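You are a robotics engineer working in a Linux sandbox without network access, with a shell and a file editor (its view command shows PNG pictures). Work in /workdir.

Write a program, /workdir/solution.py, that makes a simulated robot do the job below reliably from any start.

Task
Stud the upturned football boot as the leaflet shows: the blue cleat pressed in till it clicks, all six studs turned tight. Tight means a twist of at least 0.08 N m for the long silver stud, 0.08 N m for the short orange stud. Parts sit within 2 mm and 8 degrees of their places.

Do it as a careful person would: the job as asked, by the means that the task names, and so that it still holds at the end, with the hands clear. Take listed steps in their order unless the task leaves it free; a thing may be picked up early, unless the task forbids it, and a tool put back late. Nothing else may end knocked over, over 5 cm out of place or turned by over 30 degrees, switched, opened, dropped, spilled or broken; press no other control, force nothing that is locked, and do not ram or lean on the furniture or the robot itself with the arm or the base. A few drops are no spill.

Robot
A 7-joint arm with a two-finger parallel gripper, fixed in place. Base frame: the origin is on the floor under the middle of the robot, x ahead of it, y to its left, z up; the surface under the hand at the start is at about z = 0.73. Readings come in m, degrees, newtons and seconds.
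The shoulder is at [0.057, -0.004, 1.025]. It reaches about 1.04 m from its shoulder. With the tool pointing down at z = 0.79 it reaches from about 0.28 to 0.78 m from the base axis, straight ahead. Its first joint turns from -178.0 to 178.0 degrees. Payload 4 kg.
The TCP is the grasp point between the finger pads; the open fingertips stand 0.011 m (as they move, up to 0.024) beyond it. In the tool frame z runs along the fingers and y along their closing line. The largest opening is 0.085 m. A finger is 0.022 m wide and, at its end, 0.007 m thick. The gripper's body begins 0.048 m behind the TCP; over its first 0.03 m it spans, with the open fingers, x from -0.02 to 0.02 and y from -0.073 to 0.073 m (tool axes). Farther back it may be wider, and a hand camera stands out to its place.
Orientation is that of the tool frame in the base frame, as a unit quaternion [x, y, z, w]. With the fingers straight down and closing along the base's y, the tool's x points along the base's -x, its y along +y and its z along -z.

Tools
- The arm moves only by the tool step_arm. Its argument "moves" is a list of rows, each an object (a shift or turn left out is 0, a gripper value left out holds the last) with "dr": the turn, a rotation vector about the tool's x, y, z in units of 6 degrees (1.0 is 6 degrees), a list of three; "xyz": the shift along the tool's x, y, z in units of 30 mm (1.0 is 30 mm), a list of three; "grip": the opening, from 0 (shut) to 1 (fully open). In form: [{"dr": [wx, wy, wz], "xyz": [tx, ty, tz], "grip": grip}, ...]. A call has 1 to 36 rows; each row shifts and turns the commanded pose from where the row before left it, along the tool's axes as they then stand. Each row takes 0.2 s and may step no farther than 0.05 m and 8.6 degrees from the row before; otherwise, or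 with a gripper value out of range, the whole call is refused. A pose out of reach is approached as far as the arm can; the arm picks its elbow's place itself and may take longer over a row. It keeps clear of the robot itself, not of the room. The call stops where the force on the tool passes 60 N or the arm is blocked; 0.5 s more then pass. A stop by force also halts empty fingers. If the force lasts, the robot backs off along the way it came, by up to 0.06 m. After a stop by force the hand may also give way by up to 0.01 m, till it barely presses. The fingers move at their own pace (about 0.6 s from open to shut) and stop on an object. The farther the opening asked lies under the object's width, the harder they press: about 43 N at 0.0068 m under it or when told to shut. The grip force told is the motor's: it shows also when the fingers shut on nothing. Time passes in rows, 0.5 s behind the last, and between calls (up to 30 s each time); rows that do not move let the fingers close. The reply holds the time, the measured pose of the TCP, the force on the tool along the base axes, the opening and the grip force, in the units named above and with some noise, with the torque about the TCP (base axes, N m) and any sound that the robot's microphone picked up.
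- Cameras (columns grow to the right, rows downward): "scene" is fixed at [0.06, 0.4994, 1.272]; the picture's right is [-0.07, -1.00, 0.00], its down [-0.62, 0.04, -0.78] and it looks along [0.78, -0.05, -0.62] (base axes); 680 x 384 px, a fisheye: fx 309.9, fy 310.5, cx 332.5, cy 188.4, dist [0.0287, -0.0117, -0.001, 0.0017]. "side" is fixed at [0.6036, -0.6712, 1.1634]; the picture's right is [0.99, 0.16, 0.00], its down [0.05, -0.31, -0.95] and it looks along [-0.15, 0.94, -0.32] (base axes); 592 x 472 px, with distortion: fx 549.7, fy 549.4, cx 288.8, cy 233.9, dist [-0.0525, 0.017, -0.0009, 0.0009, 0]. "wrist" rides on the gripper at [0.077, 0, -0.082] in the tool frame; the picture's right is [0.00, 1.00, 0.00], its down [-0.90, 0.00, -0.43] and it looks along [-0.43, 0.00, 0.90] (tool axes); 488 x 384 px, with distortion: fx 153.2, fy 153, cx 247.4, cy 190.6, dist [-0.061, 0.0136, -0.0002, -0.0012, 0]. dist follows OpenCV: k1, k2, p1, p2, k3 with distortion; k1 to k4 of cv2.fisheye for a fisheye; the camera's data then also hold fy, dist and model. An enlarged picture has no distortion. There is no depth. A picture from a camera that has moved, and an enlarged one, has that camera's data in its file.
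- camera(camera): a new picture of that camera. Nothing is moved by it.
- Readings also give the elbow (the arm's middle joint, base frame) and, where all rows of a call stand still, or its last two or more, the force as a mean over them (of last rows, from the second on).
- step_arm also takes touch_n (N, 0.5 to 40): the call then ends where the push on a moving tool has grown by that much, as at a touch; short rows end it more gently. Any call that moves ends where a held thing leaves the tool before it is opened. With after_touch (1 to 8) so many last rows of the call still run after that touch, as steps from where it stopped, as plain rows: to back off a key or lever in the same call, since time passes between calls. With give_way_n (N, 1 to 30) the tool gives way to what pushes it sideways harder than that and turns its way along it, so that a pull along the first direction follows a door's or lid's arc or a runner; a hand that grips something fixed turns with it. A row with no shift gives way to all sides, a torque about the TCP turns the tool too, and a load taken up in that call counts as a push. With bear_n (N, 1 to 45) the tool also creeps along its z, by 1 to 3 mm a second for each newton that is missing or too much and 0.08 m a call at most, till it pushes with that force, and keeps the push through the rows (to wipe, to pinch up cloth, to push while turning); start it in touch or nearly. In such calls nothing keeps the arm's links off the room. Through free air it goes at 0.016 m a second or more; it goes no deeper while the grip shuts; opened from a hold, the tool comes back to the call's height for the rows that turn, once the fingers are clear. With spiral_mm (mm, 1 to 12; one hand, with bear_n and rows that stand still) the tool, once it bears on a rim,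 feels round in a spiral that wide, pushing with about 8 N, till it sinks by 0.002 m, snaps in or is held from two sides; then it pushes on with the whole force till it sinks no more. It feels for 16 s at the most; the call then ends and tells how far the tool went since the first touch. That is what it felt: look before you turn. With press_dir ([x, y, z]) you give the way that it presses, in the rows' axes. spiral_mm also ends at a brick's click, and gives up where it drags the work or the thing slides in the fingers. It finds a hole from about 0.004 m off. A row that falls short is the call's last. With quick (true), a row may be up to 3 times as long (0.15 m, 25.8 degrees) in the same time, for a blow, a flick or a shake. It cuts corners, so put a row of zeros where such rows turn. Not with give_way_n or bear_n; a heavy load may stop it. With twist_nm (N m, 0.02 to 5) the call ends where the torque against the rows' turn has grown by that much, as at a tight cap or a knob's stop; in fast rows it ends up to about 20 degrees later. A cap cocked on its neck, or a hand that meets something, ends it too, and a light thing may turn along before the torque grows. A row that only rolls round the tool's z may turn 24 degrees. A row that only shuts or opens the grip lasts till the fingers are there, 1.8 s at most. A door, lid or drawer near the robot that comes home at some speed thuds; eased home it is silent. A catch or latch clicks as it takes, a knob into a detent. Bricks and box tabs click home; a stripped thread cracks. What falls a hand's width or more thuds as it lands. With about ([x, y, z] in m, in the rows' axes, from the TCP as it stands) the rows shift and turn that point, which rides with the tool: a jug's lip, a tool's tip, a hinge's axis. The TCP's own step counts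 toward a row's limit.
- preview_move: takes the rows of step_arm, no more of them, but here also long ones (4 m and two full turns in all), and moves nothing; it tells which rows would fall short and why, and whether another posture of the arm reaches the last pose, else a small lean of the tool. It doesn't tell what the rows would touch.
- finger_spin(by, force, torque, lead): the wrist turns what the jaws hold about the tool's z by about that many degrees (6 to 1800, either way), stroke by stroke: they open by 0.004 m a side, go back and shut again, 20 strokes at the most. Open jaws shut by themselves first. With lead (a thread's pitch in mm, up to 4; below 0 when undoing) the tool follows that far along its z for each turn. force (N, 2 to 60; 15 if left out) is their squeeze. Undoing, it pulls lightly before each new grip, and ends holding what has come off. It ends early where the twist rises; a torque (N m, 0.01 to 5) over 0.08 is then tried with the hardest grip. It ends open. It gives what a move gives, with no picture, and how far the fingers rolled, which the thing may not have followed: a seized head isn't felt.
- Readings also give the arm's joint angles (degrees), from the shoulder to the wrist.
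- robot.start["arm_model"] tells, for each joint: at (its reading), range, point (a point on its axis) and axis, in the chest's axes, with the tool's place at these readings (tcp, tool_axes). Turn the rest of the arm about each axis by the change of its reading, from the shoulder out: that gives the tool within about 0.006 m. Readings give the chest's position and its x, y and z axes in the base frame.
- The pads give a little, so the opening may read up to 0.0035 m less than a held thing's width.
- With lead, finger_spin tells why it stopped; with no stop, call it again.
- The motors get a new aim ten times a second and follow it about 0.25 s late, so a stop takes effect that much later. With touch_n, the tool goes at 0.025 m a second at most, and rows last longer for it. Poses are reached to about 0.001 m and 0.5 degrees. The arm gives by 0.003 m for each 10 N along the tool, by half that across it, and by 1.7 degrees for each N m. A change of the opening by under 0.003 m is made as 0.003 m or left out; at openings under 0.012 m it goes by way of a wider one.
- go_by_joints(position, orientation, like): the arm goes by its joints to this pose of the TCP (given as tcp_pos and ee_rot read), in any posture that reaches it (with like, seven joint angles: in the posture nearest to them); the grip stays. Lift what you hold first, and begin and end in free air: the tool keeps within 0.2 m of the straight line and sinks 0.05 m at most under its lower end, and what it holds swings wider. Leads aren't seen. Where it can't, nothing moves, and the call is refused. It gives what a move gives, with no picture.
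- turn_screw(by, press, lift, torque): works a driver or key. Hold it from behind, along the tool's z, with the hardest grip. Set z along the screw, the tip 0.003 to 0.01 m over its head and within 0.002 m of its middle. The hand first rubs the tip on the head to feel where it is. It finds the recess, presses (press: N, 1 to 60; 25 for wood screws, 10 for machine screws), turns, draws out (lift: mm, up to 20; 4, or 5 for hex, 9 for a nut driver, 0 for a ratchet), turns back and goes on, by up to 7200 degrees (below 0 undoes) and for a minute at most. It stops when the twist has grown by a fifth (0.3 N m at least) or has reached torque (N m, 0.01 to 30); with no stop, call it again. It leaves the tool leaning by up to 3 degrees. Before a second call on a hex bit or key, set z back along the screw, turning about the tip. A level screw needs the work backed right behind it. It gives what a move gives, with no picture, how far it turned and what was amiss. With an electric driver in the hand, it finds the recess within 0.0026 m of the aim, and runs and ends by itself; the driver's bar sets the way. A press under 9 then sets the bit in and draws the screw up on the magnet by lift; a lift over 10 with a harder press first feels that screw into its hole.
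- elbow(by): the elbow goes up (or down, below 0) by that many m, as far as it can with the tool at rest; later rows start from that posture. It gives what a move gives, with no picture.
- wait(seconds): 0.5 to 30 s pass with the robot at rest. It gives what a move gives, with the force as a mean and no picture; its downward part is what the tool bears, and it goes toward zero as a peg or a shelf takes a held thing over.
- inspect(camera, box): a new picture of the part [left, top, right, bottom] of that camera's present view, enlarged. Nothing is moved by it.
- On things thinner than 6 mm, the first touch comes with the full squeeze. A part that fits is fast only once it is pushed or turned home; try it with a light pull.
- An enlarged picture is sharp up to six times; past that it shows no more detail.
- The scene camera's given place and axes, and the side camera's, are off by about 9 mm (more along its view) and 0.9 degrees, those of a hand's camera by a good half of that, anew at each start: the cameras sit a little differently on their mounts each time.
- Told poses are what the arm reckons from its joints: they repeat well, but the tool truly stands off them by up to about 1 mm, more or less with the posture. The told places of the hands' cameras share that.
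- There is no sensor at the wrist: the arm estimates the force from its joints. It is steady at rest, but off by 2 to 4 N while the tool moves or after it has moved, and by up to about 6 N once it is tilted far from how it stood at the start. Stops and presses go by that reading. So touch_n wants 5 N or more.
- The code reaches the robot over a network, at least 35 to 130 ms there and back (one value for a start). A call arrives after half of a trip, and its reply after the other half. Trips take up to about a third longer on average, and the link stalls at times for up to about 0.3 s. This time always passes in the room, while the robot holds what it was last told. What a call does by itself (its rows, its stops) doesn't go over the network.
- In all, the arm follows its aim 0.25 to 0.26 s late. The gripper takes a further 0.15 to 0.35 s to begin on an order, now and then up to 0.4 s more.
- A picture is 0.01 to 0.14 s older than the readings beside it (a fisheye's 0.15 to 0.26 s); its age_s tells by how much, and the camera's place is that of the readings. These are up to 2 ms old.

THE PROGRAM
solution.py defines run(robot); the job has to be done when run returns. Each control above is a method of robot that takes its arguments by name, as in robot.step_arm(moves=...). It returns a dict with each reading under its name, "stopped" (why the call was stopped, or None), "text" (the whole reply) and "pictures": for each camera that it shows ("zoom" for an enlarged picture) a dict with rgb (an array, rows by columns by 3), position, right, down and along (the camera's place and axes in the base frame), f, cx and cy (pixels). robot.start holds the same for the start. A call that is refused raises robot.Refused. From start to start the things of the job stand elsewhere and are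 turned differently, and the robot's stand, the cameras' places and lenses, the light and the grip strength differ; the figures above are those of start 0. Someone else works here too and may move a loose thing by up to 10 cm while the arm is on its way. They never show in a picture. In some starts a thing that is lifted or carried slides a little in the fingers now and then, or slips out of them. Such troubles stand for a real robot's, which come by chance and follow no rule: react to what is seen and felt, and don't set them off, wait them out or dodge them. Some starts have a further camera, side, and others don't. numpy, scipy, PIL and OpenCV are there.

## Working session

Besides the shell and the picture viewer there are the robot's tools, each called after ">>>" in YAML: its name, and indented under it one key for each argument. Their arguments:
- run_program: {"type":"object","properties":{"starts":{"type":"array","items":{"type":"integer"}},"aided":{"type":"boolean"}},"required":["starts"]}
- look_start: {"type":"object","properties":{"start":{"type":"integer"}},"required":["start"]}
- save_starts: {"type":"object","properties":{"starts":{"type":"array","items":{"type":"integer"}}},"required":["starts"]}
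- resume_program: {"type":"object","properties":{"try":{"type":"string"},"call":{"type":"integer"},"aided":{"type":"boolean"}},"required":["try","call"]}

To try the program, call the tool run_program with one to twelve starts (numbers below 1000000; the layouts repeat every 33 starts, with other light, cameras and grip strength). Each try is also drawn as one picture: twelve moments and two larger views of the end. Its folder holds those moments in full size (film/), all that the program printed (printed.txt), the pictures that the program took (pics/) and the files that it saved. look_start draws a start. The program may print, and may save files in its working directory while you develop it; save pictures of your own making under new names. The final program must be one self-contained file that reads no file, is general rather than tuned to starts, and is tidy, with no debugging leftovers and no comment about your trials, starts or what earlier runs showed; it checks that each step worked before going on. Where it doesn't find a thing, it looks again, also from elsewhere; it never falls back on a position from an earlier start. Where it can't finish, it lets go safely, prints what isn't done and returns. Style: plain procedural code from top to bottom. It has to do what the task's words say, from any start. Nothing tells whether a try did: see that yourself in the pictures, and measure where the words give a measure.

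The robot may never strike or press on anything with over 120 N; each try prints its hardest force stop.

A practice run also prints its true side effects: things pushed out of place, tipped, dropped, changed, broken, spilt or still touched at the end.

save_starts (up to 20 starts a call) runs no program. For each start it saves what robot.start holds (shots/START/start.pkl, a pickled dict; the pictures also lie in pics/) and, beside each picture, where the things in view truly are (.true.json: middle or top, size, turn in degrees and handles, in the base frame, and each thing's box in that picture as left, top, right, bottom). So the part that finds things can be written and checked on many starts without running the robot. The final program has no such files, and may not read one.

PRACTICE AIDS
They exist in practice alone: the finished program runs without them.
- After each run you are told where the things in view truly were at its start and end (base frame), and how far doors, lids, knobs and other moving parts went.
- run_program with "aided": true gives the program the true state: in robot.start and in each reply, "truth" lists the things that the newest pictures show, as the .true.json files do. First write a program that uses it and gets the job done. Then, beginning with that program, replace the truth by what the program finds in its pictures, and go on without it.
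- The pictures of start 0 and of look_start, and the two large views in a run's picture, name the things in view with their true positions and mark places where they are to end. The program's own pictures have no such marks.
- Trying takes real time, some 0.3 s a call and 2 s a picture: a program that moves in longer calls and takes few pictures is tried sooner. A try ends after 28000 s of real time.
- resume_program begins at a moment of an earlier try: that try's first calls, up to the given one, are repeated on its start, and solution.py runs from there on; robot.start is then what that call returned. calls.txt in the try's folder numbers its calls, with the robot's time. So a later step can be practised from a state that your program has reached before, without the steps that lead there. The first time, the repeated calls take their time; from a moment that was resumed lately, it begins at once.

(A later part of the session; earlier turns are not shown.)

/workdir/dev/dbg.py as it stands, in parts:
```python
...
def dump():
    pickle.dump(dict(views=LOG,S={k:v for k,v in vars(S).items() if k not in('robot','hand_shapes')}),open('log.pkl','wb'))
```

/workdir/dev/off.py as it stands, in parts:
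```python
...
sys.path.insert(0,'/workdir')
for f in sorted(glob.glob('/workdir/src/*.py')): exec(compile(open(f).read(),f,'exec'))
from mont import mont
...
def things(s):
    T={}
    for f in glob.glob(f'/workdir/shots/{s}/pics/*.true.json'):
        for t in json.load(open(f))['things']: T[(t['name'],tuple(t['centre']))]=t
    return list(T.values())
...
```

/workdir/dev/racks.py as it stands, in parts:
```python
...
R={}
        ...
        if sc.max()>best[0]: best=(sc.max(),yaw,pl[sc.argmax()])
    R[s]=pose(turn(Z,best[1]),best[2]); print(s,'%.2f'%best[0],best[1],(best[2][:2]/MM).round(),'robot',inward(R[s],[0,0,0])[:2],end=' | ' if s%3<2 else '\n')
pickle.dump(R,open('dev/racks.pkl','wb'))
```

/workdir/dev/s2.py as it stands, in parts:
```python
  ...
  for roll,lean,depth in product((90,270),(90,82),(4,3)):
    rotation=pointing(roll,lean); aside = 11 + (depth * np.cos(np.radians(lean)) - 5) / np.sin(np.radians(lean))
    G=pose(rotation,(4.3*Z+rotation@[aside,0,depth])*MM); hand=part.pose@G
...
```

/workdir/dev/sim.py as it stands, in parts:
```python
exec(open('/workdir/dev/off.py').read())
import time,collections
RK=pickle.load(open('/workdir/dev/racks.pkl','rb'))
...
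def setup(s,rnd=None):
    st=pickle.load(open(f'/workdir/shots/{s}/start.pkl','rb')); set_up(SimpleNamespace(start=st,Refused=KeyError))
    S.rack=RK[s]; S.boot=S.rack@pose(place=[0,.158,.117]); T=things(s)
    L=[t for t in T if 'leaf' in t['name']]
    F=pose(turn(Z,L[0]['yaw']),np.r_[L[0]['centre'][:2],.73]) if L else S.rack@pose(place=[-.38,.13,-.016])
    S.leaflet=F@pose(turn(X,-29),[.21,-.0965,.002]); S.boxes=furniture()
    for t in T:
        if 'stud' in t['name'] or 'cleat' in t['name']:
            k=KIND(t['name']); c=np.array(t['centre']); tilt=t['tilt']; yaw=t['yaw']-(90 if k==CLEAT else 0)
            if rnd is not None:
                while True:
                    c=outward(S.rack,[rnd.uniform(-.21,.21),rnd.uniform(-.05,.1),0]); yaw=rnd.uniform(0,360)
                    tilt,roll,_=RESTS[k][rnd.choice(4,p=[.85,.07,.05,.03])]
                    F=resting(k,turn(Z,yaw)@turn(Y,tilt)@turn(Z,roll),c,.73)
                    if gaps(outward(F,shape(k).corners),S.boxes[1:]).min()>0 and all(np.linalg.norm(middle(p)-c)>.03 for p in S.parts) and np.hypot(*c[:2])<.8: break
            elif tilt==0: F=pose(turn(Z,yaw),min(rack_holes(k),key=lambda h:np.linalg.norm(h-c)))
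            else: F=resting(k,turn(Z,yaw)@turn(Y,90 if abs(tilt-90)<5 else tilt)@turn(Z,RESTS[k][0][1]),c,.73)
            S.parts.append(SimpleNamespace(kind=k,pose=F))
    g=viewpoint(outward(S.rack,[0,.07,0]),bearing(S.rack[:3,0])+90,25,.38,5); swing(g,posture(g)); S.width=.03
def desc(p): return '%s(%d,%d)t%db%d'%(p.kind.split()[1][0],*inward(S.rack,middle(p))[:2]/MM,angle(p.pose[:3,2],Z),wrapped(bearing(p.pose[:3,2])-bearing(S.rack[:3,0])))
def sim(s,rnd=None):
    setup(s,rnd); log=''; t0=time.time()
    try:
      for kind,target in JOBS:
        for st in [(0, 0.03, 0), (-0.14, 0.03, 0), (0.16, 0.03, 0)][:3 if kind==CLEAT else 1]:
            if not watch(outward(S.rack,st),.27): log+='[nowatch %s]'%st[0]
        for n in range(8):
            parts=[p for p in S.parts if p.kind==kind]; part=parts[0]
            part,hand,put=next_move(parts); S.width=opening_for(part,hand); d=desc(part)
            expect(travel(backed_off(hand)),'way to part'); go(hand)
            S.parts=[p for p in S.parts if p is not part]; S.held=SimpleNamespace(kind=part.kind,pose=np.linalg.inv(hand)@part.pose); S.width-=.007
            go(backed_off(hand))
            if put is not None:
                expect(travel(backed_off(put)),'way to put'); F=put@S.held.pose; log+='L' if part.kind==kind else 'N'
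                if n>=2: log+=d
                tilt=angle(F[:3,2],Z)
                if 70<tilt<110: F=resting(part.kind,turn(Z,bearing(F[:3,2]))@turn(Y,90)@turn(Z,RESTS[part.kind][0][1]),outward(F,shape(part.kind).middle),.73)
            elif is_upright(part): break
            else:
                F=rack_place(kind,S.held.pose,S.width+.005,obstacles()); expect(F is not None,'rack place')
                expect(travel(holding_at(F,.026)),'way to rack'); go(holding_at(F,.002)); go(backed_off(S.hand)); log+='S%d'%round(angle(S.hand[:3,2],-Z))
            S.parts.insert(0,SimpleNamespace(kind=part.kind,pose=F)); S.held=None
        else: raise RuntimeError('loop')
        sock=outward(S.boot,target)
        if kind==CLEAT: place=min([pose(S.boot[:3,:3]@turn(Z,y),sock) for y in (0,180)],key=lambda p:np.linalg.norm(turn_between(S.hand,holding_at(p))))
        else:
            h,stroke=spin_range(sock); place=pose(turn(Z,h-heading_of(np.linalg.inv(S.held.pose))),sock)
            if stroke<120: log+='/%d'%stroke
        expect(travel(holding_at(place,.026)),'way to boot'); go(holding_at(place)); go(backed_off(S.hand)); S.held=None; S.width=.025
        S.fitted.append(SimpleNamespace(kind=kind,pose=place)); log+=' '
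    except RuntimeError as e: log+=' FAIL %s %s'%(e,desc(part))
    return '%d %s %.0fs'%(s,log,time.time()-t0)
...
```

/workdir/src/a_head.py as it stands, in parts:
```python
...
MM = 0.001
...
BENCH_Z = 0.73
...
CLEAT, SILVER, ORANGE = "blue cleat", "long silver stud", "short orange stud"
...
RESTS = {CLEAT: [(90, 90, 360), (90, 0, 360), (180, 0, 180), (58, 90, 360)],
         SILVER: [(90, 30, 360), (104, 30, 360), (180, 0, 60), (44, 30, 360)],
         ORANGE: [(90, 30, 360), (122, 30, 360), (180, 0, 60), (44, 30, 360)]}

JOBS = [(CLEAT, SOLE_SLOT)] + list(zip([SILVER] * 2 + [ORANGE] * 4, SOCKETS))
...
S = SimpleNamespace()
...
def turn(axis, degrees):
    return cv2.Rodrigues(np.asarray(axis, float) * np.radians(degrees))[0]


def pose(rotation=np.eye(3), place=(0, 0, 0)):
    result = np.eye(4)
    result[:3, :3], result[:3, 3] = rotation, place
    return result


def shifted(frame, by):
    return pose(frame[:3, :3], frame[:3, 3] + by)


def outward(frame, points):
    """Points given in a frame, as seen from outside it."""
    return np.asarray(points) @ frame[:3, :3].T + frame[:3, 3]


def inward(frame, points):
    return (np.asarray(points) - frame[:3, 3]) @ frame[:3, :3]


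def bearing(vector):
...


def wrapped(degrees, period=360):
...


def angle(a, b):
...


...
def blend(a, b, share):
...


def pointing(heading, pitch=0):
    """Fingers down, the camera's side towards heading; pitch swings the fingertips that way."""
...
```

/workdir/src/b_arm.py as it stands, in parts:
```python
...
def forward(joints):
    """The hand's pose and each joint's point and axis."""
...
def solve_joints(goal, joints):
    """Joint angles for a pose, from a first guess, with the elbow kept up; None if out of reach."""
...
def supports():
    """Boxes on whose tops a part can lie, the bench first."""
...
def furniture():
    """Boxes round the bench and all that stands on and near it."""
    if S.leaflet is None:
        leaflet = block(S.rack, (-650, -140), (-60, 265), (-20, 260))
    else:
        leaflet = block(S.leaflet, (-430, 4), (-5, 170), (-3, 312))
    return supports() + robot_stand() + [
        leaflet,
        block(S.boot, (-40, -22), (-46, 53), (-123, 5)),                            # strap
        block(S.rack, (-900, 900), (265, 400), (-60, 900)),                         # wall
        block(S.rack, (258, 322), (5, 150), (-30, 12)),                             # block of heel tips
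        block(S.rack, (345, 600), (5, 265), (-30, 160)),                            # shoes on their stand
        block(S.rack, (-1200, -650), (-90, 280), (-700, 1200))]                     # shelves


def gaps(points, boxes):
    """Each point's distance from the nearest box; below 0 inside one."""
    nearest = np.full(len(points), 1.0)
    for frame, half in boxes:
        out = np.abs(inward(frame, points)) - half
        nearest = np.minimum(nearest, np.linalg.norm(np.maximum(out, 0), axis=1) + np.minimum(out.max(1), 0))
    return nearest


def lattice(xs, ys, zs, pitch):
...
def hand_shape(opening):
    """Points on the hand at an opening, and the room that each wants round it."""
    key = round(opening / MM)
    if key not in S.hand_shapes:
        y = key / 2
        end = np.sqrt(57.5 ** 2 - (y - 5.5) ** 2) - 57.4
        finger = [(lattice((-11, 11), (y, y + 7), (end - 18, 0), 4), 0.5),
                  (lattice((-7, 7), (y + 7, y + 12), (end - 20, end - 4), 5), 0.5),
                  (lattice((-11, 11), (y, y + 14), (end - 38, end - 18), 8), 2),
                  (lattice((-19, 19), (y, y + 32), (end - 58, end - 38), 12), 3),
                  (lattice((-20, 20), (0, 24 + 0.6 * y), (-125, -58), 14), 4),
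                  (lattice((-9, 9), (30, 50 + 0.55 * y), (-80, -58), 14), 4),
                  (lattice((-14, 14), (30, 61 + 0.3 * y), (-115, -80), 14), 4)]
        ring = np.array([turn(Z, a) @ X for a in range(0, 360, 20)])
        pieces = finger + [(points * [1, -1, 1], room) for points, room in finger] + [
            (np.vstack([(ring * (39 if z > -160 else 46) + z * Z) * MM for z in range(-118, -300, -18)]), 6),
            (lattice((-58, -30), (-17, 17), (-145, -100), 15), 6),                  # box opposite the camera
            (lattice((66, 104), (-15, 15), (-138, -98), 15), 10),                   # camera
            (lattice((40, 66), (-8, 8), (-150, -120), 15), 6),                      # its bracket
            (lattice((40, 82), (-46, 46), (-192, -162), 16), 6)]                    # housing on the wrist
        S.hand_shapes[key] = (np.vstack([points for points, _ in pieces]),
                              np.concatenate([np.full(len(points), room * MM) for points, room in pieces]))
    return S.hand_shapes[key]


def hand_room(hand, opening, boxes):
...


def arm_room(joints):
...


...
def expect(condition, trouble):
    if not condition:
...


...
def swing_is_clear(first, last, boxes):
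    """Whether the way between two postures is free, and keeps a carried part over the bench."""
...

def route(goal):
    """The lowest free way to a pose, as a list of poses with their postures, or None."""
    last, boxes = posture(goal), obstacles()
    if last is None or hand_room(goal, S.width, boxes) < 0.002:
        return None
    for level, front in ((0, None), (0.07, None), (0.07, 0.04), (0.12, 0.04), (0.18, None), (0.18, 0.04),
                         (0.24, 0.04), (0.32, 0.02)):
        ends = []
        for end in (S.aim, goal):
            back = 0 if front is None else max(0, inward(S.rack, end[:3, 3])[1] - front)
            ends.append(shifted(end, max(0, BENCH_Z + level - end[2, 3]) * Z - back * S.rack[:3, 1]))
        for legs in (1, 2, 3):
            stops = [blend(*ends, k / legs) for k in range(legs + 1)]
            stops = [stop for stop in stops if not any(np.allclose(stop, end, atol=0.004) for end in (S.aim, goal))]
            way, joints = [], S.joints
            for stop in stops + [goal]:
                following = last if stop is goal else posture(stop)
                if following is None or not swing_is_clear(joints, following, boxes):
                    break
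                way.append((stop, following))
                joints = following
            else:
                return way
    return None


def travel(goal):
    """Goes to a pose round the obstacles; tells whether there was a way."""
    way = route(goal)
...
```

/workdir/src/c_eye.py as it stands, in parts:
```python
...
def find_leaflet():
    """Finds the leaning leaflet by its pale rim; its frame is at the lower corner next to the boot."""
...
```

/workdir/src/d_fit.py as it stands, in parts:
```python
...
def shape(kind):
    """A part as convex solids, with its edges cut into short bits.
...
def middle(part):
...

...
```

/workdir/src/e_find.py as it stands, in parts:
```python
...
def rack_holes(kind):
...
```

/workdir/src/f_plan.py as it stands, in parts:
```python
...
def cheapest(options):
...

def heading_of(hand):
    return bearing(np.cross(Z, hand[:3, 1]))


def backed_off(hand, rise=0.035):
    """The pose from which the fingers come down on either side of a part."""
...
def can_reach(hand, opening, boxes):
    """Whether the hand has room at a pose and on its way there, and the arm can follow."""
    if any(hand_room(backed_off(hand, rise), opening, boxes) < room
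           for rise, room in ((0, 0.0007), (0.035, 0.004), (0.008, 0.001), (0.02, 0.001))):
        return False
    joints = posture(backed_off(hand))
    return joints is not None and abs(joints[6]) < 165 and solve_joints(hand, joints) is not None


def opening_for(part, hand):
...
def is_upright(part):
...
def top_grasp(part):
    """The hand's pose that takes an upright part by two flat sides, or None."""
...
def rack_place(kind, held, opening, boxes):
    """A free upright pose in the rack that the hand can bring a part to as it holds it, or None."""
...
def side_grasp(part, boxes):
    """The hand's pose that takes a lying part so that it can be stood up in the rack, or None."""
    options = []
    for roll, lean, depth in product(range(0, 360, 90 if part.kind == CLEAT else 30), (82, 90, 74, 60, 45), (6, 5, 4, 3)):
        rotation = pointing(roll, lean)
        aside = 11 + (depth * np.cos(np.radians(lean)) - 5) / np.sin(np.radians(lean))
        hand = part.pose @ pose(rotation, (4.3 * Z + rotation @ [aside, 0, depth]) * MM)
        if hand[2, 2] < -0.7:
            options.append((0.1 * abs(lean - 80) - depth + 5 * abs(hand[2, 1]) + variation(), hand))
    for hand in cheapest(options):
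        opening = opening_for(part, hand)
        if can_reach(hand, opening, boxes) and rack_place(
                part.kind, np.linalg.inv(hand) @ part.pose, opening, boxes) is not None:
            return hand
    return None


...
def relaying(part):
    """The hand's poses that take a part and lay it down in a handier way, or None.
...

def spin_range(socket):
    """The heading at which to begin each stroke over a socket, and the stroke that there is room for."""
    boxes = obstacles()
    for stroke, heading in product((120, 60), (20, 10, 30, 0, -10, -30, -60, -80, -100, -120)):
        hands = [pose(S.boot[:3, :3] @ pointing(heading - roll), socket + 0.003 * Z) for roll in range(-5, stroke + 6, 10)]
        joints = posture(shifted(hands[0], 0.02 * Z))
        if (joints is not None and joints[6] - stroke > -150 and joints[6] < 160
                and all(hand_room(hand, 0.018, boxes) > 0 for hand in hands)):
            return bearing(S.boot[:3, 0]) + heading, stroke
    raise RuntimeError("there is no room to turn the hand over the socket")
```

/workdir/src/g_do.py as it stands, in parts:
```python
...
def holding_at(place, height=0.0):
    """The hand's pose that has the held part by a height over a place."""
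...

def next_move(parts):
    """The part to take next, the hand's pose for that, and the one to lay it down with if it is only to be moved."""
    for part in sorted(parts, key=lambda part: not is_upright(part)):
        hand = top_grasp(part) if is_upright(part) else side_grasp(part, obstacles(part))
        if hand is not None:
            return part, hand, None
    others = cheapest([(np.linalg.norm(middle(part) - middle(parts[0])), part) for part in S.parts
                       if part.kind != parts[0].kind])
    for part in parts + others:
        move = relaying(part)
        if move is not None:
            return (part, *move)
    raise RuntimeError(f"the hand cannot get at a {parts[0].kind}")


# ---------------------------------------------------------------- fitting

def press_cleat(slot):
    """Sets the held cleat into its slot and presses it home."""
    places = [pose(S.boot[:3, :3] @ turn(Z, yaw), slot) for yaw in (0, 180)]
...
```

```bash
cd /workdir && cat > dev/ed.py <<'E'
import re,glob
def put(name,text,after=None):
    """replace top-level function name by text (or insert after another)"""
    for p in sorted(glob.glob('/workdir/src/*.py')):
        s=open(p).read()
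        m=re.search(r'^(@lru_cache\n)?def %s\(.*?(?=\n\n\n|\Z)'%(after or name),s,re.S|re.M)
        if m:
            end='\n' if m.end()==len(s) else ''
            new=(m.group(0).rstrip('\n')+'\n\n\n' if after else '')+text.strip('\n')+end
            s=s[:m.start()]+new+s[m.end():] if text.strip() else s[:m.start()]+s[m.end()+3:]
            open(p,'w').write(s); return
    raise SystemExit('no '+name)
def sub(a,b):
    n=0
    for p in sorted(glob.glob('/workdir/src/*.py')):
        s=open(p).read(); n+=s.count(a); open(p,'w').write(s.replace(a,b))
    if n!=1: print('sub count',n,a[:50])
E
python3 - <<'E'
import sys; sys.path.insert(0,'/workdir/dev')
from ed import *
put('posture','''
def is_sound(joints):
    """Whether a posture has the elbow up, play in the wrist and the arm's links off the room."""
    return joints is not None and (np.abs(joints[2::2]) < [55, 125, 166]).all() and arm_room(joints) > 0


def posture(goal):
    """A sound posture for a pose, or None."""
    wrist = goal[:3, 3] - S.arm.hand_length * goal[:3, 2] - S.arm.shoulder
    if np.hypot(*wrist[:2]) < 0.16 or np.linalg.norm(wrist) > 0.735:
        return None
    roll = wrapped(heading_of(goal) - bearing(wrist))
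    found = [solve_joints(goal, np.array([bearing(wrist), 40, 0, 90, 0, bend, roll])) for bend in (50, -40)]
    return min(filter(is_sound, found), key=lambda joints: abs(joints[4]) + 0.7 * abs(joints[6]), default=None)
''')
put('heading_of','')
put('heading_of','''
def heading_of(hand):
    return bearing(np.cross(Z, hand[:3, 1]))
''',after='pointing')
sub("joints is not None and abs(joints[6]) < 165 and solve_joints","joints is not None and solve_joints")
put('route','''
def route(goal):
    """The lowest free way to a pose, as a list of poses with their postures, or None."""
    last, boxes = posture(goal), obstacles()
    if last is None or hand_room(goal, S.width, boxes) < 0.002:
        return None
    for (level, front), legs in product(((0, 1), (0.07, 1), (0.07, 0.03), (0.07, -0.015), (0.12, 0.03), (0.175, 1),
                                         (0.175, 0.03), (0.24, 0.03), (0.32, 0.02)), (1, 2, 4)):
        ends = [shifted(end, max(0, BENCH_Z + level - end[2, 3]) * Z
                        - max(0, inward(S.rack, end[:3, 3])[1] - front) * S.rack[:3, 1]) for end in (S.aim, goal)]
        stops = []
        for share in np.linspace(0, 1, legs + 1):
            guess, stop = S.joints + share * (last - S.joints), blend(*ends, share)
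            if 0 < share < 1:
                stop[:3, :3] = forward(guess)[0][:3, :3]
            if not any(np.allclose(stop, end, atol=0.004) for end in (S.aim, goal)):
                stops.append((stop, guess))
        way, joints = [], S.joints
        for stop, guess in stops + [(goal, last)]:
            following = last if stop is goal else solve_joints(stop, guess)
            if following is None or not swing_is_clear(joints, following, boxes):
                break
            way.append((stop, following))
            joints = following
        else:
            return way
    return None
''')
put('spin_range','''
def spin_range(socket):
    """The heading at which to begin each stroke over a socket, and the stroke that there is room for."""
    boxes, free = obstacles(), []
    outwards = bearing(socket - S.arm.shoulder)
    rolls = np.arange(155, -156, -5)
    for roll in rolls:
        hand = pose(pointing(outwards + roll), socket + 0.008 * Z)
        free.append(min(hand_room(hand, 0.024, boxes[len(supports()):len(S.boxes)]), 0.02) - 1e-6 * abs(roll))
    for stroke in (120, 60):
        room = np.lib.stride_tricks.sliding_window_view(free, stroke // 5 + 1).min(1)
        if room.max() > (0.003 if stroke > 60 else -0.003):
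            return outwards + rolls[room.argmax()], stroke
    raise RuntimeError("there is no room to turn the hand over the socket")
''')
put('side_hold','''
def side_hold(roll, lean, depth):
    """The hand's pose, in a part's frame, that holds it from the side and leaves its thread or tang free."""
    rotation = pointing(roll, lean)
    aside = 11 + (depth * np.cos(np.radians(lean)) - 5) / np.sin(np.radians(lean))
    return pose(rotation, (4.3 * Z + rotation @ [aside, 0, depth]) * MM)
''',after='rack_place')
sub('''        rotation = pointing(roll, lean)
        aside = 11 + (depth * np.cos(np.radians(lean)) - 5) / np.sin(np.radians(lean))
        hand = part.pose @ pose(rotation, (4.3 * Z + rotation @ [aside, 0, depth]) * MM)
''','''        hand = part.pose @ side_hold(roll, lean, depth)
''')
put('next_move','''
def next_move(parts):
    """The part to take next, the hand's pose for that, and the one to lay it down with if it is only to be moved."""
    for part in sorted(parts, key=lambda part: not is_upright(part)):
        hand = top_grasp(part) if is_upright(part) else side_grasp(part, obstacles(part))
        if hand is not None:
            return part, hand, None
    kind = parts[0].kind
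    others = cheapest([(np.linalg.norm(middle(part) - middle(parts[0])), part) for part in S.parts if part.kind != kind])
    in_the_way = []
    if not is_upright(parts[0]) and rack_place(kind, np.linalg.inv(side_hold(90, 90, 4)), 0.028, obstacles(parts[0])) is None:
        hand = pose(S.rack[:3, :3], rack_holes(kind)[0]) @ side_hold(90, 90, 15)
        in_the_way = [part for part in others if hand_room(hand, 0.034, [box_round(part)]) < 0.002]
    for part in in_the_way + parts + others:
        move = relaying(part)
        if move is not None:
            return (part, *move)
    raise RuntimeError(f"the hand cannot get at a {kind}")
''')
put('obstacles','''
def box_round(part):
    return pose(part.pose[:3, :3], middle(part)), np.ptp(shape(part.kind).corners, axis=0) / 2


def obstacles(but=None):
    """The furniture and all parts on the bench or the boot, but for one."""
    return S.boxes + [box_round(part) for part in S.parts + S.fitted if part is not but]
''')
sub("SILVER: [(90, 30, 360), (104, 30, 360), (180, 0, 60), (44, 30, 360)]","SILVER: [(90, 90, 360), (104, 90, 360), (180, 0, 60), (44, 90, 360)]")
sub("ORANGE: [(90, 30, 360), (122, 30, 360), (180, 0, 60), (44, 30, 360)]","ORANGE: [(90, 90, 360), (122, 90, 360), (180, 0, 60), (44, 90, 360)]")
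sub("(-650, -140), (-60, 265)","(-650, -130), (-60, 265)")
sub("(-138, -98), 15), 10), ","(-138, -98), 15), 7),  ")
put('gaps','''
def gaps(points, boxes):
    """Each point's distance from the nearest box; below 0 inside one."""
    points, nearest = np.transpose(points), 1.0
    for frame, half in boxes:
        out = np.abs(frame[:3, :3].T @ (points - frame[:3, 3:])) - half[:, None]
        nearest = np.minimum(nearest, np.sqrt((np.maximum(out, 0) ** 2).sum(0)) + np.minimum(out.max(0), 0))
    return nearest
''')
E
export OMP_NUM_THREADS=1 OPENBLAS_NUM_THREADS=1; time timeout 560 python3 dev/sim.py "range(33)" | cut -c1-170
```

```text
0 LS90 LS90/60 LS90 LS90/60 LS90 LS90 LLLo(-60,59)t90b45S82  48s
1 S90 S90/60 S90 S90/60 S90 LS90 LS90  16s
2  FAIL way to rack c(219,41)t90b95 2s
3 LS90 S90/60 LS90 S90/60 S90 S90 LS82  17s
4 S90 LS82/60 LS90 LS90/60 LS90 LS90 LS90  26s
5 NLLc(30,60)t90b90Lc(30,59)t90b90Lc(29,59)t90b90Lc(30,59)t90b90Lc(29,59)t90b90Lc(29,59)t90b90 FAIL loop c(29,59)t90b90 39s
6 LS90 S90/60 LS90 S90/60 S90 LS90 LS90  20s
7 S90 LS90/60 NNNo(18,30)t90b-19No(86,75)t90b141No(90,59)t90b45No(90,60)t90b0No(40,59)t90b-90No(39,60)t90b-90 FAIL loop o(39,60)t90b-90 28s
8 NNNs(-79,60)t90b-70Ns(-79,60)t90b-70Ns(-79,59)t90b-70Ns(-79,60)t90b-70Ns(-79,60)t90b-70Ns(-79,59)t90b-70 FAIL loop s(-79,59)t90b-70 18s
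9 NS90 S82/60 S90 S90/60 S90 LS82 LS82  13s
10 LS90 LS82/60 LS90 S90/60 LS90 LS90  FAIL the hand cannot get at a short orange stud o(-203,47)t90b-143 16s
11 LS90 S90/60 S90 S90/60 LS90 LS90 FAIL way to boot o(45,0)t0b45 9s
12 LLLc(100,60)t90b-70Lc(100,59)t90b-70Lc(100,60)t90b-70Lc(100,60)t90b-70Lc(100,59)t90b-70Lc(100,60)t90b-70 FAIL loop c(100,60)t90b-70 27s
13 LS90 S90/60 NNNo(160,59)t90b0No(160,60)t90b-90No(160,59)t90b-90No(159,59)t90b-90No(160,60)t90b-90No(159,60)t90b-90 FAIL loop o(159,60)t90b-90 17s
14 NS90 FAIL way to boot c(138,0)t0b45 2s
15 NLS90 S90/60 LS82 S90/60 LS90 LS90 LS82  18s
16 LS90 S90/60 LS90 S90/60 S90 LS82/60 LS82  13s
17 S90 S90/60 LS82 S90/60 LS90 LS82 LS82  12s
18 LS90 FAIL way to boot c(138,0)t0b45 2s
19 LS90 LS90/60 FAIL way to boot s(45,0)t0b90 3s
20 LS90 LS82/60 NNNo(160,60)t90b0No(160,60)t90b-90No(159,60)t90b-90No(159,60)t90b-90No(160,60)t90b-90No(159,60)t90b-90 FAIL loop o(159,60)t90b-90 17s
21 NLLc(9,59)t90b90Lc(10,60)t90b90Lc(10,60)t90b90Lc(10,60)t90b90Lc(10,60)t90b90Lc(10,60)t90b90 FAIL loop c(10,60)t90b90 18s
22 NLS90 S90/60 LS90 S90/60 S90 LS90 FAIL IK slide o(45,0)t0b45 10s
23 NNS90 S90/60 NNNo(-89,59)t90b-70No(-90,60)t90b-70No(-89,60)t90b-70No(-89,60)t90b-70No(-89,60)t90b-70No(-89,60)t90b-70 FAIL loop o(-89,60)t90b-70 18s
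24 L FAIL way to rack c(210,0)t90b-45 2s
25 S90 LS90/60 LS90 LS90/60 LS90 LLS82 FAIL way to boot o(45,0)t0b45 15s
26 NLS90 LS90/60 LS90 S90/60 S82 S90 S90  12s
27 LLLc(180,59)t90b-70Lc(180,59)t90b-69Lc(179,60)t90b-70Lc(180,60)t90b-70Lc(180,59)t90b-70Lc(180,59)t90b-69 FAIL loop c(180,59)t90b-69 32s
28 LS90 LS82/60 NLS82 S90 S82 S90 S90  14s
29 NLS90 LS82/60 LS82 S90/60 FAIL IK slide o(45,0)t0b45 8s
30 LS90 LS90/60 LS82 S90/60 S82 LS90 LS82  14s
31 NLS90 LS90 FAIL there is no room to turn the hand over the socket s(45,0)t0b45 5s
32 NNNs(150,59)t90b-110Ns(150,59)t90b-109Ns(150,59)t90b-110Ns(150,59)t90b-110Ns(150,59)t90b-109Ns(150,59)t90b-110 FAIL loop s(150,59)t90b-110 23s
real	4m36.229s
user	8m50.592s
sys	0m0.211s
```

```bash
cd /workdir && cat > dev/s3.py <<'E'
__name__='x'
exec(open('/workdir/dev/sim.py').read())
for s in range(33):
    setup(s); out=[]
    for k,t in JOBS:
        p=outward(S.boot,t)+.012*Z; b=bearing(p-S.arm.shoulder)
        out.append(next(a for a in range(0,40) if np.linalg.norm(p-S.arm.hand_length*pointing(b,a)[:,2]-S.arm.shoulder)<.725))
    if max(out) or s==0: print(s,(S.arm.shoulder/MM).round(),out)
print(np.linalg.norm(np.diff(S.arm.points[[1,3,5]],axis=0),axis=1)/MM)
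E
OMP_NUM_THREADS=1 python3 dev/s3.py; cut -c1-200 runs/011_start0/printed.txt | head -50
```

```text
0 [  60.    0. 1025.] [0, 0, 0, 0, 0, 0, 0]
2 [  60.    0. 1025.] [0, 0, 0, 1, 0, 6, 0]
5 [  60.   -0. 1025.] [0, 0, 0, 1, 0, 7, 2]
11 [  60.   -0. 1025.] [0, 0, 0, 0, 0, 3, 0]
13 [  60.   -0. 1025.] [0, 0, 0, 1, 0, 5, 0]
14 [  60.   -0. 1025.] [6, 0, 0, 8, 0, 12, 5]
18 [  60.   -0. 1025.] [3, 0, 0, 5, 0, 9, 3]
19 [  60.    0. 1025.] [0, 10, 5, 0, 0, 0, 0]
21 [  60.   -0. 1025.] [1, 0, 0, 2, 0, 8, 2]
22 [  60.    0. 1025.] [0, 0, 0, 0, 0, 1, 0]
24 [  60.   -0. 1025.] [1, 0, 0, 2, 0, 8, 2]
25 [  60.   -0. 1025.] [0, 0, 0, 1, 0, 5, 0]
27 [  60.   -0. 1025.] [0, 6, 0, 0, 0, 0, 0]
29 [  60.   -0. 1025.] [0, 0, 0, 1, 0, 5, 0]
32 [  60.   -0. 1025.] [0, 7, 0, 1, 0, 0, 0]
[420.79 314.41]
   truth [([0.662, 0.0, 0.867], 60.0, 0)] yaw -33.1 [0.6615 0.     0.8899]
   tz [-0.06 -0.06 -0.06 -0.06]
spin err [0.  0.1 0.1] F [-2.3, 1.9, 1.9] w 0.0253 0.1 j [  3.  46.   7.  65.  -6.  68. -32.] t 276.9 mean force: [-2.38, 1.66, 1.74] | wrist_torque: [-0.15, -0.14, -0.11] | fingers rolled: 2.0 | stro
   truth [([0.662, 0.0, 0.867], 60.0, 0)] yaw -35.3 [0.6615 0.0001 0.89  ]
spin err [-0.4  0.4  0.1] F [-1.4, -0.1, 1.6] w 0.0253 0.1 j [  4.  46.   8.  65.  -6.  68. -34.] t 288.4 mean force: [-1.48, -0.11, 1.46] | wrist_torque: [-0.06, -0.26, 0.02] | fingers rolled: 2.0 | 
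   truth [([0.662, 0.0, 0.867], 60.0, 0)] yaw -37.9 [0.6611 0.0005 0.8901]
shut err [0. 0. 0.] F [-1.5, -0.1, 1.7] w 0.0168 42.9 j [  4.  46.   8.  65.  -6.  68. -34.] t 290.6 mean force: [-1.39, -0.18, 1.51] | wrist_torque: [-0.06, -0.24, 0.1]
   tz [0.11 0.12 0.13 0.13]
more err [0. 0. 0.] F [-0.8, -0.6, 0.5] w 0.0168 42.3 j [  4.  46.   8.  65.  -6.  68. -35.] t 296.7 mean force: [-0.89, -0.57, 0.49] | wrist_torque: [-0.02, -0.12, 0.39]
   truth [([0.662, 0.0, 0.867], 58.0, 0)] yaw -38.9 [0.6611 0.0005 0.8901]
   tz [0.38 0.38 0.38 0.37]
more err [0.1 0.  0. ] F [-1.2, -0.3, -0.3] w 0.0173 43.1 j [  4.  46.   8.  65.  -6.  68. -36.] t 302.9 mean force: [-1.29, -0.27, -0.31] | wrist_torque: [0.03, -0.19, 0.45]
   truth [([0.662, 0.0, 0.867], 58.0, 0)] yaw -40.0 [0.6612 0.0005 0.8901]
   tz [0.45 0.44 0.44 0.43]
more err [0. 0. 0.] F [-2.1, 1.3, 0.6] w 0.0173 41.9 j [  4.  46.   9.  65.  -7.  68. -37.] t 309.1 mean force: [-2.04, 1.02, 0.62] | wrist_torque: [-0.27, -0.43, 0.4]
   truth [([0.662, 0.0, 0.867], 58.0, 0)] yaw -41.7 [0.6612 0.0005 0.8901]
   tz [0.4  0.39 0.39 0.38]
more err [0. 0. 0.] F [-2.1, 1.8, 1.4] w 0.0173 42.5 j [  4.  46.   9.  65.  -7.  68. -39.] t 315.4 mean force: [-2.44, 1.67, 1.53] | wrist_torque: [-0.31, -0.44, 0.41]
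   truth [([0.662, 0.0, 0.867], 58.0, 0)] yaw -43.0 [0.6612 0.0005 0.8901]
   tz [0.41 0.4  0.39 0.39]
more err [0. 0. 0.] F [-1.8, 1.4, 2.0] w 0.0177 42.4 j [  4.  46.   9.  65.  -7.  68. -40.] t 321.6 mean force: [-1.77, 1.38, 1.96] | wrist_torque: [-0.21, -0.28, 0.38]
   truth [([0.662, 0.0, 0.867], 58.0, 0)] yaw -44.7 [0.6612 0.0005 0.8901]
   tz [0.37 0.36 0.36 0.36]
more err [0. 0. 0.] F [-3.0, 1.1, 1.1] w 0.0177 43.0 j [  4.  46.  10.  65.  -8.  68. -42.] t 327.8 mean force: [-2.81, 0.99, 1.05] | wrist_torque: [-0.13, -0.46, 0.36]
   truth [([0.662, 0.0, 0.867], 59.0, 0)] yaw -46.5 [0.6612 0.0005 0.8901]
   tz [0.3  0.3  0.29 0.29]
more err [ 0.2 -0.2  0. ] F [-3.0, 0.9, 0.0] w 0.0179 42.9 j [  5.  46.  11.  65.  -8.  68. -46.] t 334.0 mean force: [-2.78, 1.05, 0.14] | wrist_torque: [-0.07, -0.45, 0.18]
   truth [([0.662, 0.0, 0.867], 59.0, 0)] yaw -51.1 [0.6614 0.0003 0.8901]
   tz [0.18 0.17 0.17 0.16]
more err [-0.1  0.2  0. ] F [-2.0, 2.2, 0.8] w 0.0184 43.2 j [  6.  47.  12.  65.  -9.  68. -50.] t 340.3 mean force: [-2.04, 1.87, 0.72] | wrist_torque: [-0.42, -0.16, 0.3]
   truth [([0.662, 0.0, 0.867], 59.0, 0)] yaw -56.1 [0.6613 0.0005 0.8901]
   tz [0.29 0.29 0.28 0.27]
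more err [ 0.2 -0.3  0. ] F [-1.4, 1.7, -0.3] w 0.0184 42.9 j [  6.  47.  13.  65. -10.  68. -54.] t 346.6 mean force: [-1.31, 1.8, -0.17] | wrist_torque: [-0.33, -0.11, 0.17]
   truth [([0.662, 0.0, 0.867], 59.0, 0)] yaw -61.0 [0.6615 0.0002 0.8901]
   tz [0.16 0.15 0.15 0.15]
```

```bash
cd /workdir && python3 - <<'E'
import sys; sys.path.insert(0,'/workdir/dev')
from ed import *
put('spin_range','''
def plan_work(kind, target):
    """How the hand is to stand over a place on the sole: its heading, its lean and the stroke it has room for.

    The hand leans where the place is too far away, or the wall too near, for it to stand upright.
    """
    boxes, options = S.boxes[len(supports()):], []
    for lean in (0, 10, 15, 20, 25, 30):
        merits = {}
        for heading in range(0, 360, 10):
            hand = pose(S.boot[:3, :3], target) @ top_hold(heading, lean)
            stretch = np.linalg.norm(outward(backed_off(hand), -S.arm.hand_length * Z) - S.arm.shoulder)
            roll = wrapped(heading_of(hand) - bearing(target - S.arm.shoulder))
            merits[heading] = min(hand_room(hand, 0.025, boxes) / 0.008, (0.72 - stretch) / 0.025, (158 - abs(roll)) / 15, 1)
        for heading, stroke in product(range(0, 360, 90), [0]) if kind == CLEAT else product(merits, (120, 60)):
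            merit = min(merits[(heading - rolled) % 360] for rolled in range(0, stroke + 1, 10))
            if merit > 0 and (lean == 0 or stroke < 120):
                options.append((lean - 25 * merit - stroke / 12 + abs(wrapped(heading - stroke / 2)) / 30,
                                SimpleNamespace(heading=heading, lean=lean, stroke=stroke)))
    for work in cheapest(options):
        if all(posture(pose(S.boot[:3, :3], target) @ top_hold(work.heading - rolled, work.lean)) is not None
               for rolled in (0, work.stroke)):
            return work
    raise RuntimeError(f"there is no room for the hand over the place of the {kind}")
''')
put('top_grasp','''
def top_hold(roll, lean):
    """The hand's pose, in a part's frame, that holds it from above with the fingers just clear of its seat."""
    rotation = pointing(roll, lean)
    return pose(rotation, (min(5, lean / 3) * turn(Z, roll) @ X + (2 + 11 * rotation[2, 0]) * Z) * MM)


def top_grasp(part, work):
    """The hand's pose that takes an upright part by two flat sides, or None."""
    boxes, options = obstacles(part), []
    for roll in (work.heading, work.heading + 180) if part.kind == CLEAT else range(0, 360, 60):
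        hand = part.pose @ top_hold(roll, work.lean)
        options.append((abs(wrapped(heading_of(hand) - bearing(S.boot[:3, 0]) - work.heading)), hand))
    return next((hand for hand in cheapest(options) if can_reach(hand, opening_for(part, hand), boxes)), None)
''')
put('next_move','''
def next_move(parts, work):
    """The part to take next, the hand's pose for that, and the one to lay it down with if it is only to be moved."""
    for part in sorted(parts, key=lambda part: not is_upright(part)):
        hand = top_grasp(part, work) if is_upright(part) else side_grasp(part, obstacles(part))
        if hand is not None:
            return part, hand, None
    kind, held = parts[0].kind, np.linalg.inv(side_hold(90, 90, 4))
    others = cheapest([(np.linalg.norm(middle(part) - middle(parts[0])), part) for part in S.parts if part.kind != kind])
    in_the_way = [part for part in others if rack_place(kind, held, 0.028, S.boxes + [box_round(part)]) is None]
    for part in in_the_way + parts + others:
        move = relaying(part)
        if move is not None:
            return (part, *move)
    raise RuntimeError(f"the hand cannot get at a {kind}")
''')
s=open('dev/sim.py').read()
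s=s.replace("next_move(parts)","next_move(parts,work)").replace("        for n in range(8):","        work=plan_work(kind,outward(S.boot,target))\n        for n in range(6):")
a=s.index("        if kind==CLEAT: place=min("); b=s.index("        expect(travel(holding_at(place,.026)),'way to boot')")
s=s[:a]+"        place=pose(S.boot[:3,:3]@turn(Z,work.heading-heading_of(np.linalg.inv(S.held.pose))),sock); log+='/%d%s'%(work.lean,'\\''*(work.stroke==60))\n"+s[b:]
s=s.replace("                if n>=2: log+=d\n","").replace("(e,desc(part))","(e,desc(part)+' want '+' '.join(map(desc,parts)))").replace("log+='S%d'%round(angle(S.hand[:3,2],-Z))","log+='S'")
s=s.replace("S.leaflet=F@pose(turn(X,-29),[.21,-.0965,.002]);","S.leaflet=F@pose(turn(X,-29),[.21,-.0965,.002]) if L else RK[100+s];")
open('dev/sim.py','w').write(s)
s=open('dev/racks.py').read()
s=s[:s.index("; print(s,'%.2f'")]+'''
    S.rack=R[s]; S.boot=S.rack@pose(place=[0,.158,.117]); look=lambda *a:V[0]; sc=find_leaflet(); R[100+s]=S.leaflet
    L=[t for t in things(s) if 'leaf' in t['name']]
    print(s,'%.2f'%sc,(inward(S.rack,S.leaflet[:3,3])[:2]/MM).round(),[(inward(S.rack,outward(pose(turn(Z,t['yaw']),t['centre']),[.21,-.0965,0]))[:2]/MM).round().tolist() for t in L],end=' | ' if s%3<2 else '\\n')
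pickle.dump(R,open('dev/racks.pkl','wb'))
'''
open('dev/racks.py','w').write(s)
E
export OMP_NUM_THREADS=1 OPENBLAS_NUM_THREADS=1; python3 dev/racks.py; time timeout 500 python3 dev/sim.py "range(33)" | cut -c1-170
```

```text
0 0.92 [-188.   63.] [[-188.0, 66.0]] | 1 0.84 [-170.   66.] [[-173.0, 66.0]] | 2 0.86 [-182.  -45.] [[-187.0, -44.0]]
3 0.98 [-146.   75.] [] | 4 0.93 [-164.   54.] [[-169.0, 56.0]] | 5 0.93 [-158.   42.] [[-160.0, 42.0]]
6 0.95 [-161.   48.] [[-166.0, 54.0]] | 7 0.95 [-173.   75.] [] | 8 0.91 [-185.   30.] []
9 0.92 [-164.   63.] [] | 10 0.91 [-167.   72.] [] | 11 0.92 [-167.   75.] [[-170.0, 78.0]]
12 0.98 [-173.   72.] [] | 13 0.89 [-179.   57.] [] | 14 0.95 [-149.   42.] [[-149.0, 47.0]]
15 0.88 [-179.  -12.] [[-184.0, -10.0]] | 16 0.95 [-185.   30.] [[-185.0, 27.0]] | 17 0.95 [-182.   21.] []
18 0.93 [-179.   78.] [] | 19 0.96 [-158.   75.] [] | 20 0.90 [-182.   51.] []
21 0.96 [-149.   75.] [] | 22 0.98 [-185.   60.] [] | 23 0.91 [-173.   39.] [[-182.0, 45.0]]
24 0.96 [-170.   36.] [] | 25 0.94 [-158.   72.] [] | 26 0.88 [-170.   48.] [[-175.0, 45.0]]
27 0.98 [-182.   81.] [] | 28 0.95 [-170.   75.] [[-174.0, 76.0]] | 29 0.98 [-179.   63.] []
30 0.93 [-179.   60.] [[-187.0, 64.0]] | 31 0.97 [-140.   75.] [[-138.0, 73.0]] | 32 0.95 [-173.   69.] []
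0 LS/0 LS/0' LS/0 LS/0' LS/0 LS/0' LLLS/0  39s
1 S/0 S/0' S/0 S/0' S/0 LS/0' LS/0  17s
2  FAIL way to rack c(219,41)t90b95 want c(219,41)t90b95 2s
3 LS/0 S/25' LS/0 S/0' S/0 S/0' LS/0  18s
4 S/0 LS/0' LS/0 LS/0' LS/0 LS/0 LS/0  27s
5 NLLLLL FAIL loop c(30,59)t90b90 want c(30,59)t90b90 20s
6 LS/0 S/0' LS/0' S/0' S/0 LS/0' LS/0  14s
7 S/0 S/0' LS/0 S/0' LS/0 LS/15' LS/0  21s
8 NLLLLL FAIL loop c(-130,60)t90b-110 want c(-130,60)t90b-110 17s
9 NS/0 S/30' S/0' S/0' S/0 LS/0' LS/0  21s
10 LS/0 LS/30' LS/0 S/0' S/0 LS/0' LS/0  18s
11 LS/10 S/0' S/0 S/0' LS/0 LS/20' LLS/10'  28s
12 LLLLLL FAIL loop c(100,60)t90b-70 want c(100,60)t90b-70 27s
13 LS/10 S/0' S/0 S/25' S/0 LS/20' LS/10'  19s
14 NS/15  FAIL there is no room for the hand over the place of the long silver stud c(138,0)t0b45 want c(138,0)t0b45 3s
15 NLS/0 S/0' LS/0 S/0' LS/0 LS/0' LS/0  22s
16 LS/0 S/0' LS/0 S/0' S/0 LS/0' LS/0  22s
17 S/0 S/0' LS/0 S/0' LS/0 LS/0 LS/0  13s
18 LS/10 S/0' LS/0 LS/25' LS/0 LS/20'  FAIL the hand cannot get at a short orange stud o(-149,96)t90b-17 want o(-149,96)t90b-17 15s
19 LS/0 LS/25' LS/15' S/25' LS/0 LS/0' LLLLLL FAIL loop o(-49,60)t90b45 want o(-49,60)t90b45 45s
20 LS/0 S/0' NNNNNN FAIL loop o(159,60)t90b-90 want s(-138,90)t104b74 17s
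21 NLLLLL FAIL loop c(10,60)t90b90 want c(10,60)t90b90 17s
22 NS/0 S/0' LS/0 S/0' S/0 LS/15' LS/0  16s
23 NS/0 S/0' NNNNNN FAIL loop o(-89,60)t90b-70 want s(-135,88)t90b25 20s
24 L FAIL way to rack c(210,0)t90b-45 want c(210,0)t90b-45 3s
25 S/10 LS/30' LS/0 S/25' LS/0 LS/20' LLS/10'  18s
26 NLS/0 LS/0' LS/0 S/0' S/0 S/0 S/0  21s
27 NNNNNN FAIL loop o(209,0)t90b-70 want c(182,166)t90b-35 8s
28 LS/0 LS/0' NLS/0 S/0' S/0 S/10' S/0  23s
29 NLS/10 LS/0' LS/0 S/25' LS/0 LS/20' LLLS/10'  27s
30 LS/0 LS/0' LS/0 S/0' S/0 LS/0' LS/0  24s
31 NLS/0 LS/30' LS/0' S/0' S/0 S/0' LS/0  16s
32 NNNNNN FAIL loop s(140,60)t90b-110 want c(-155,45)t90b-32 16s
real	5m24.483s
user	10m28.345s
sys	0m0.171s
```

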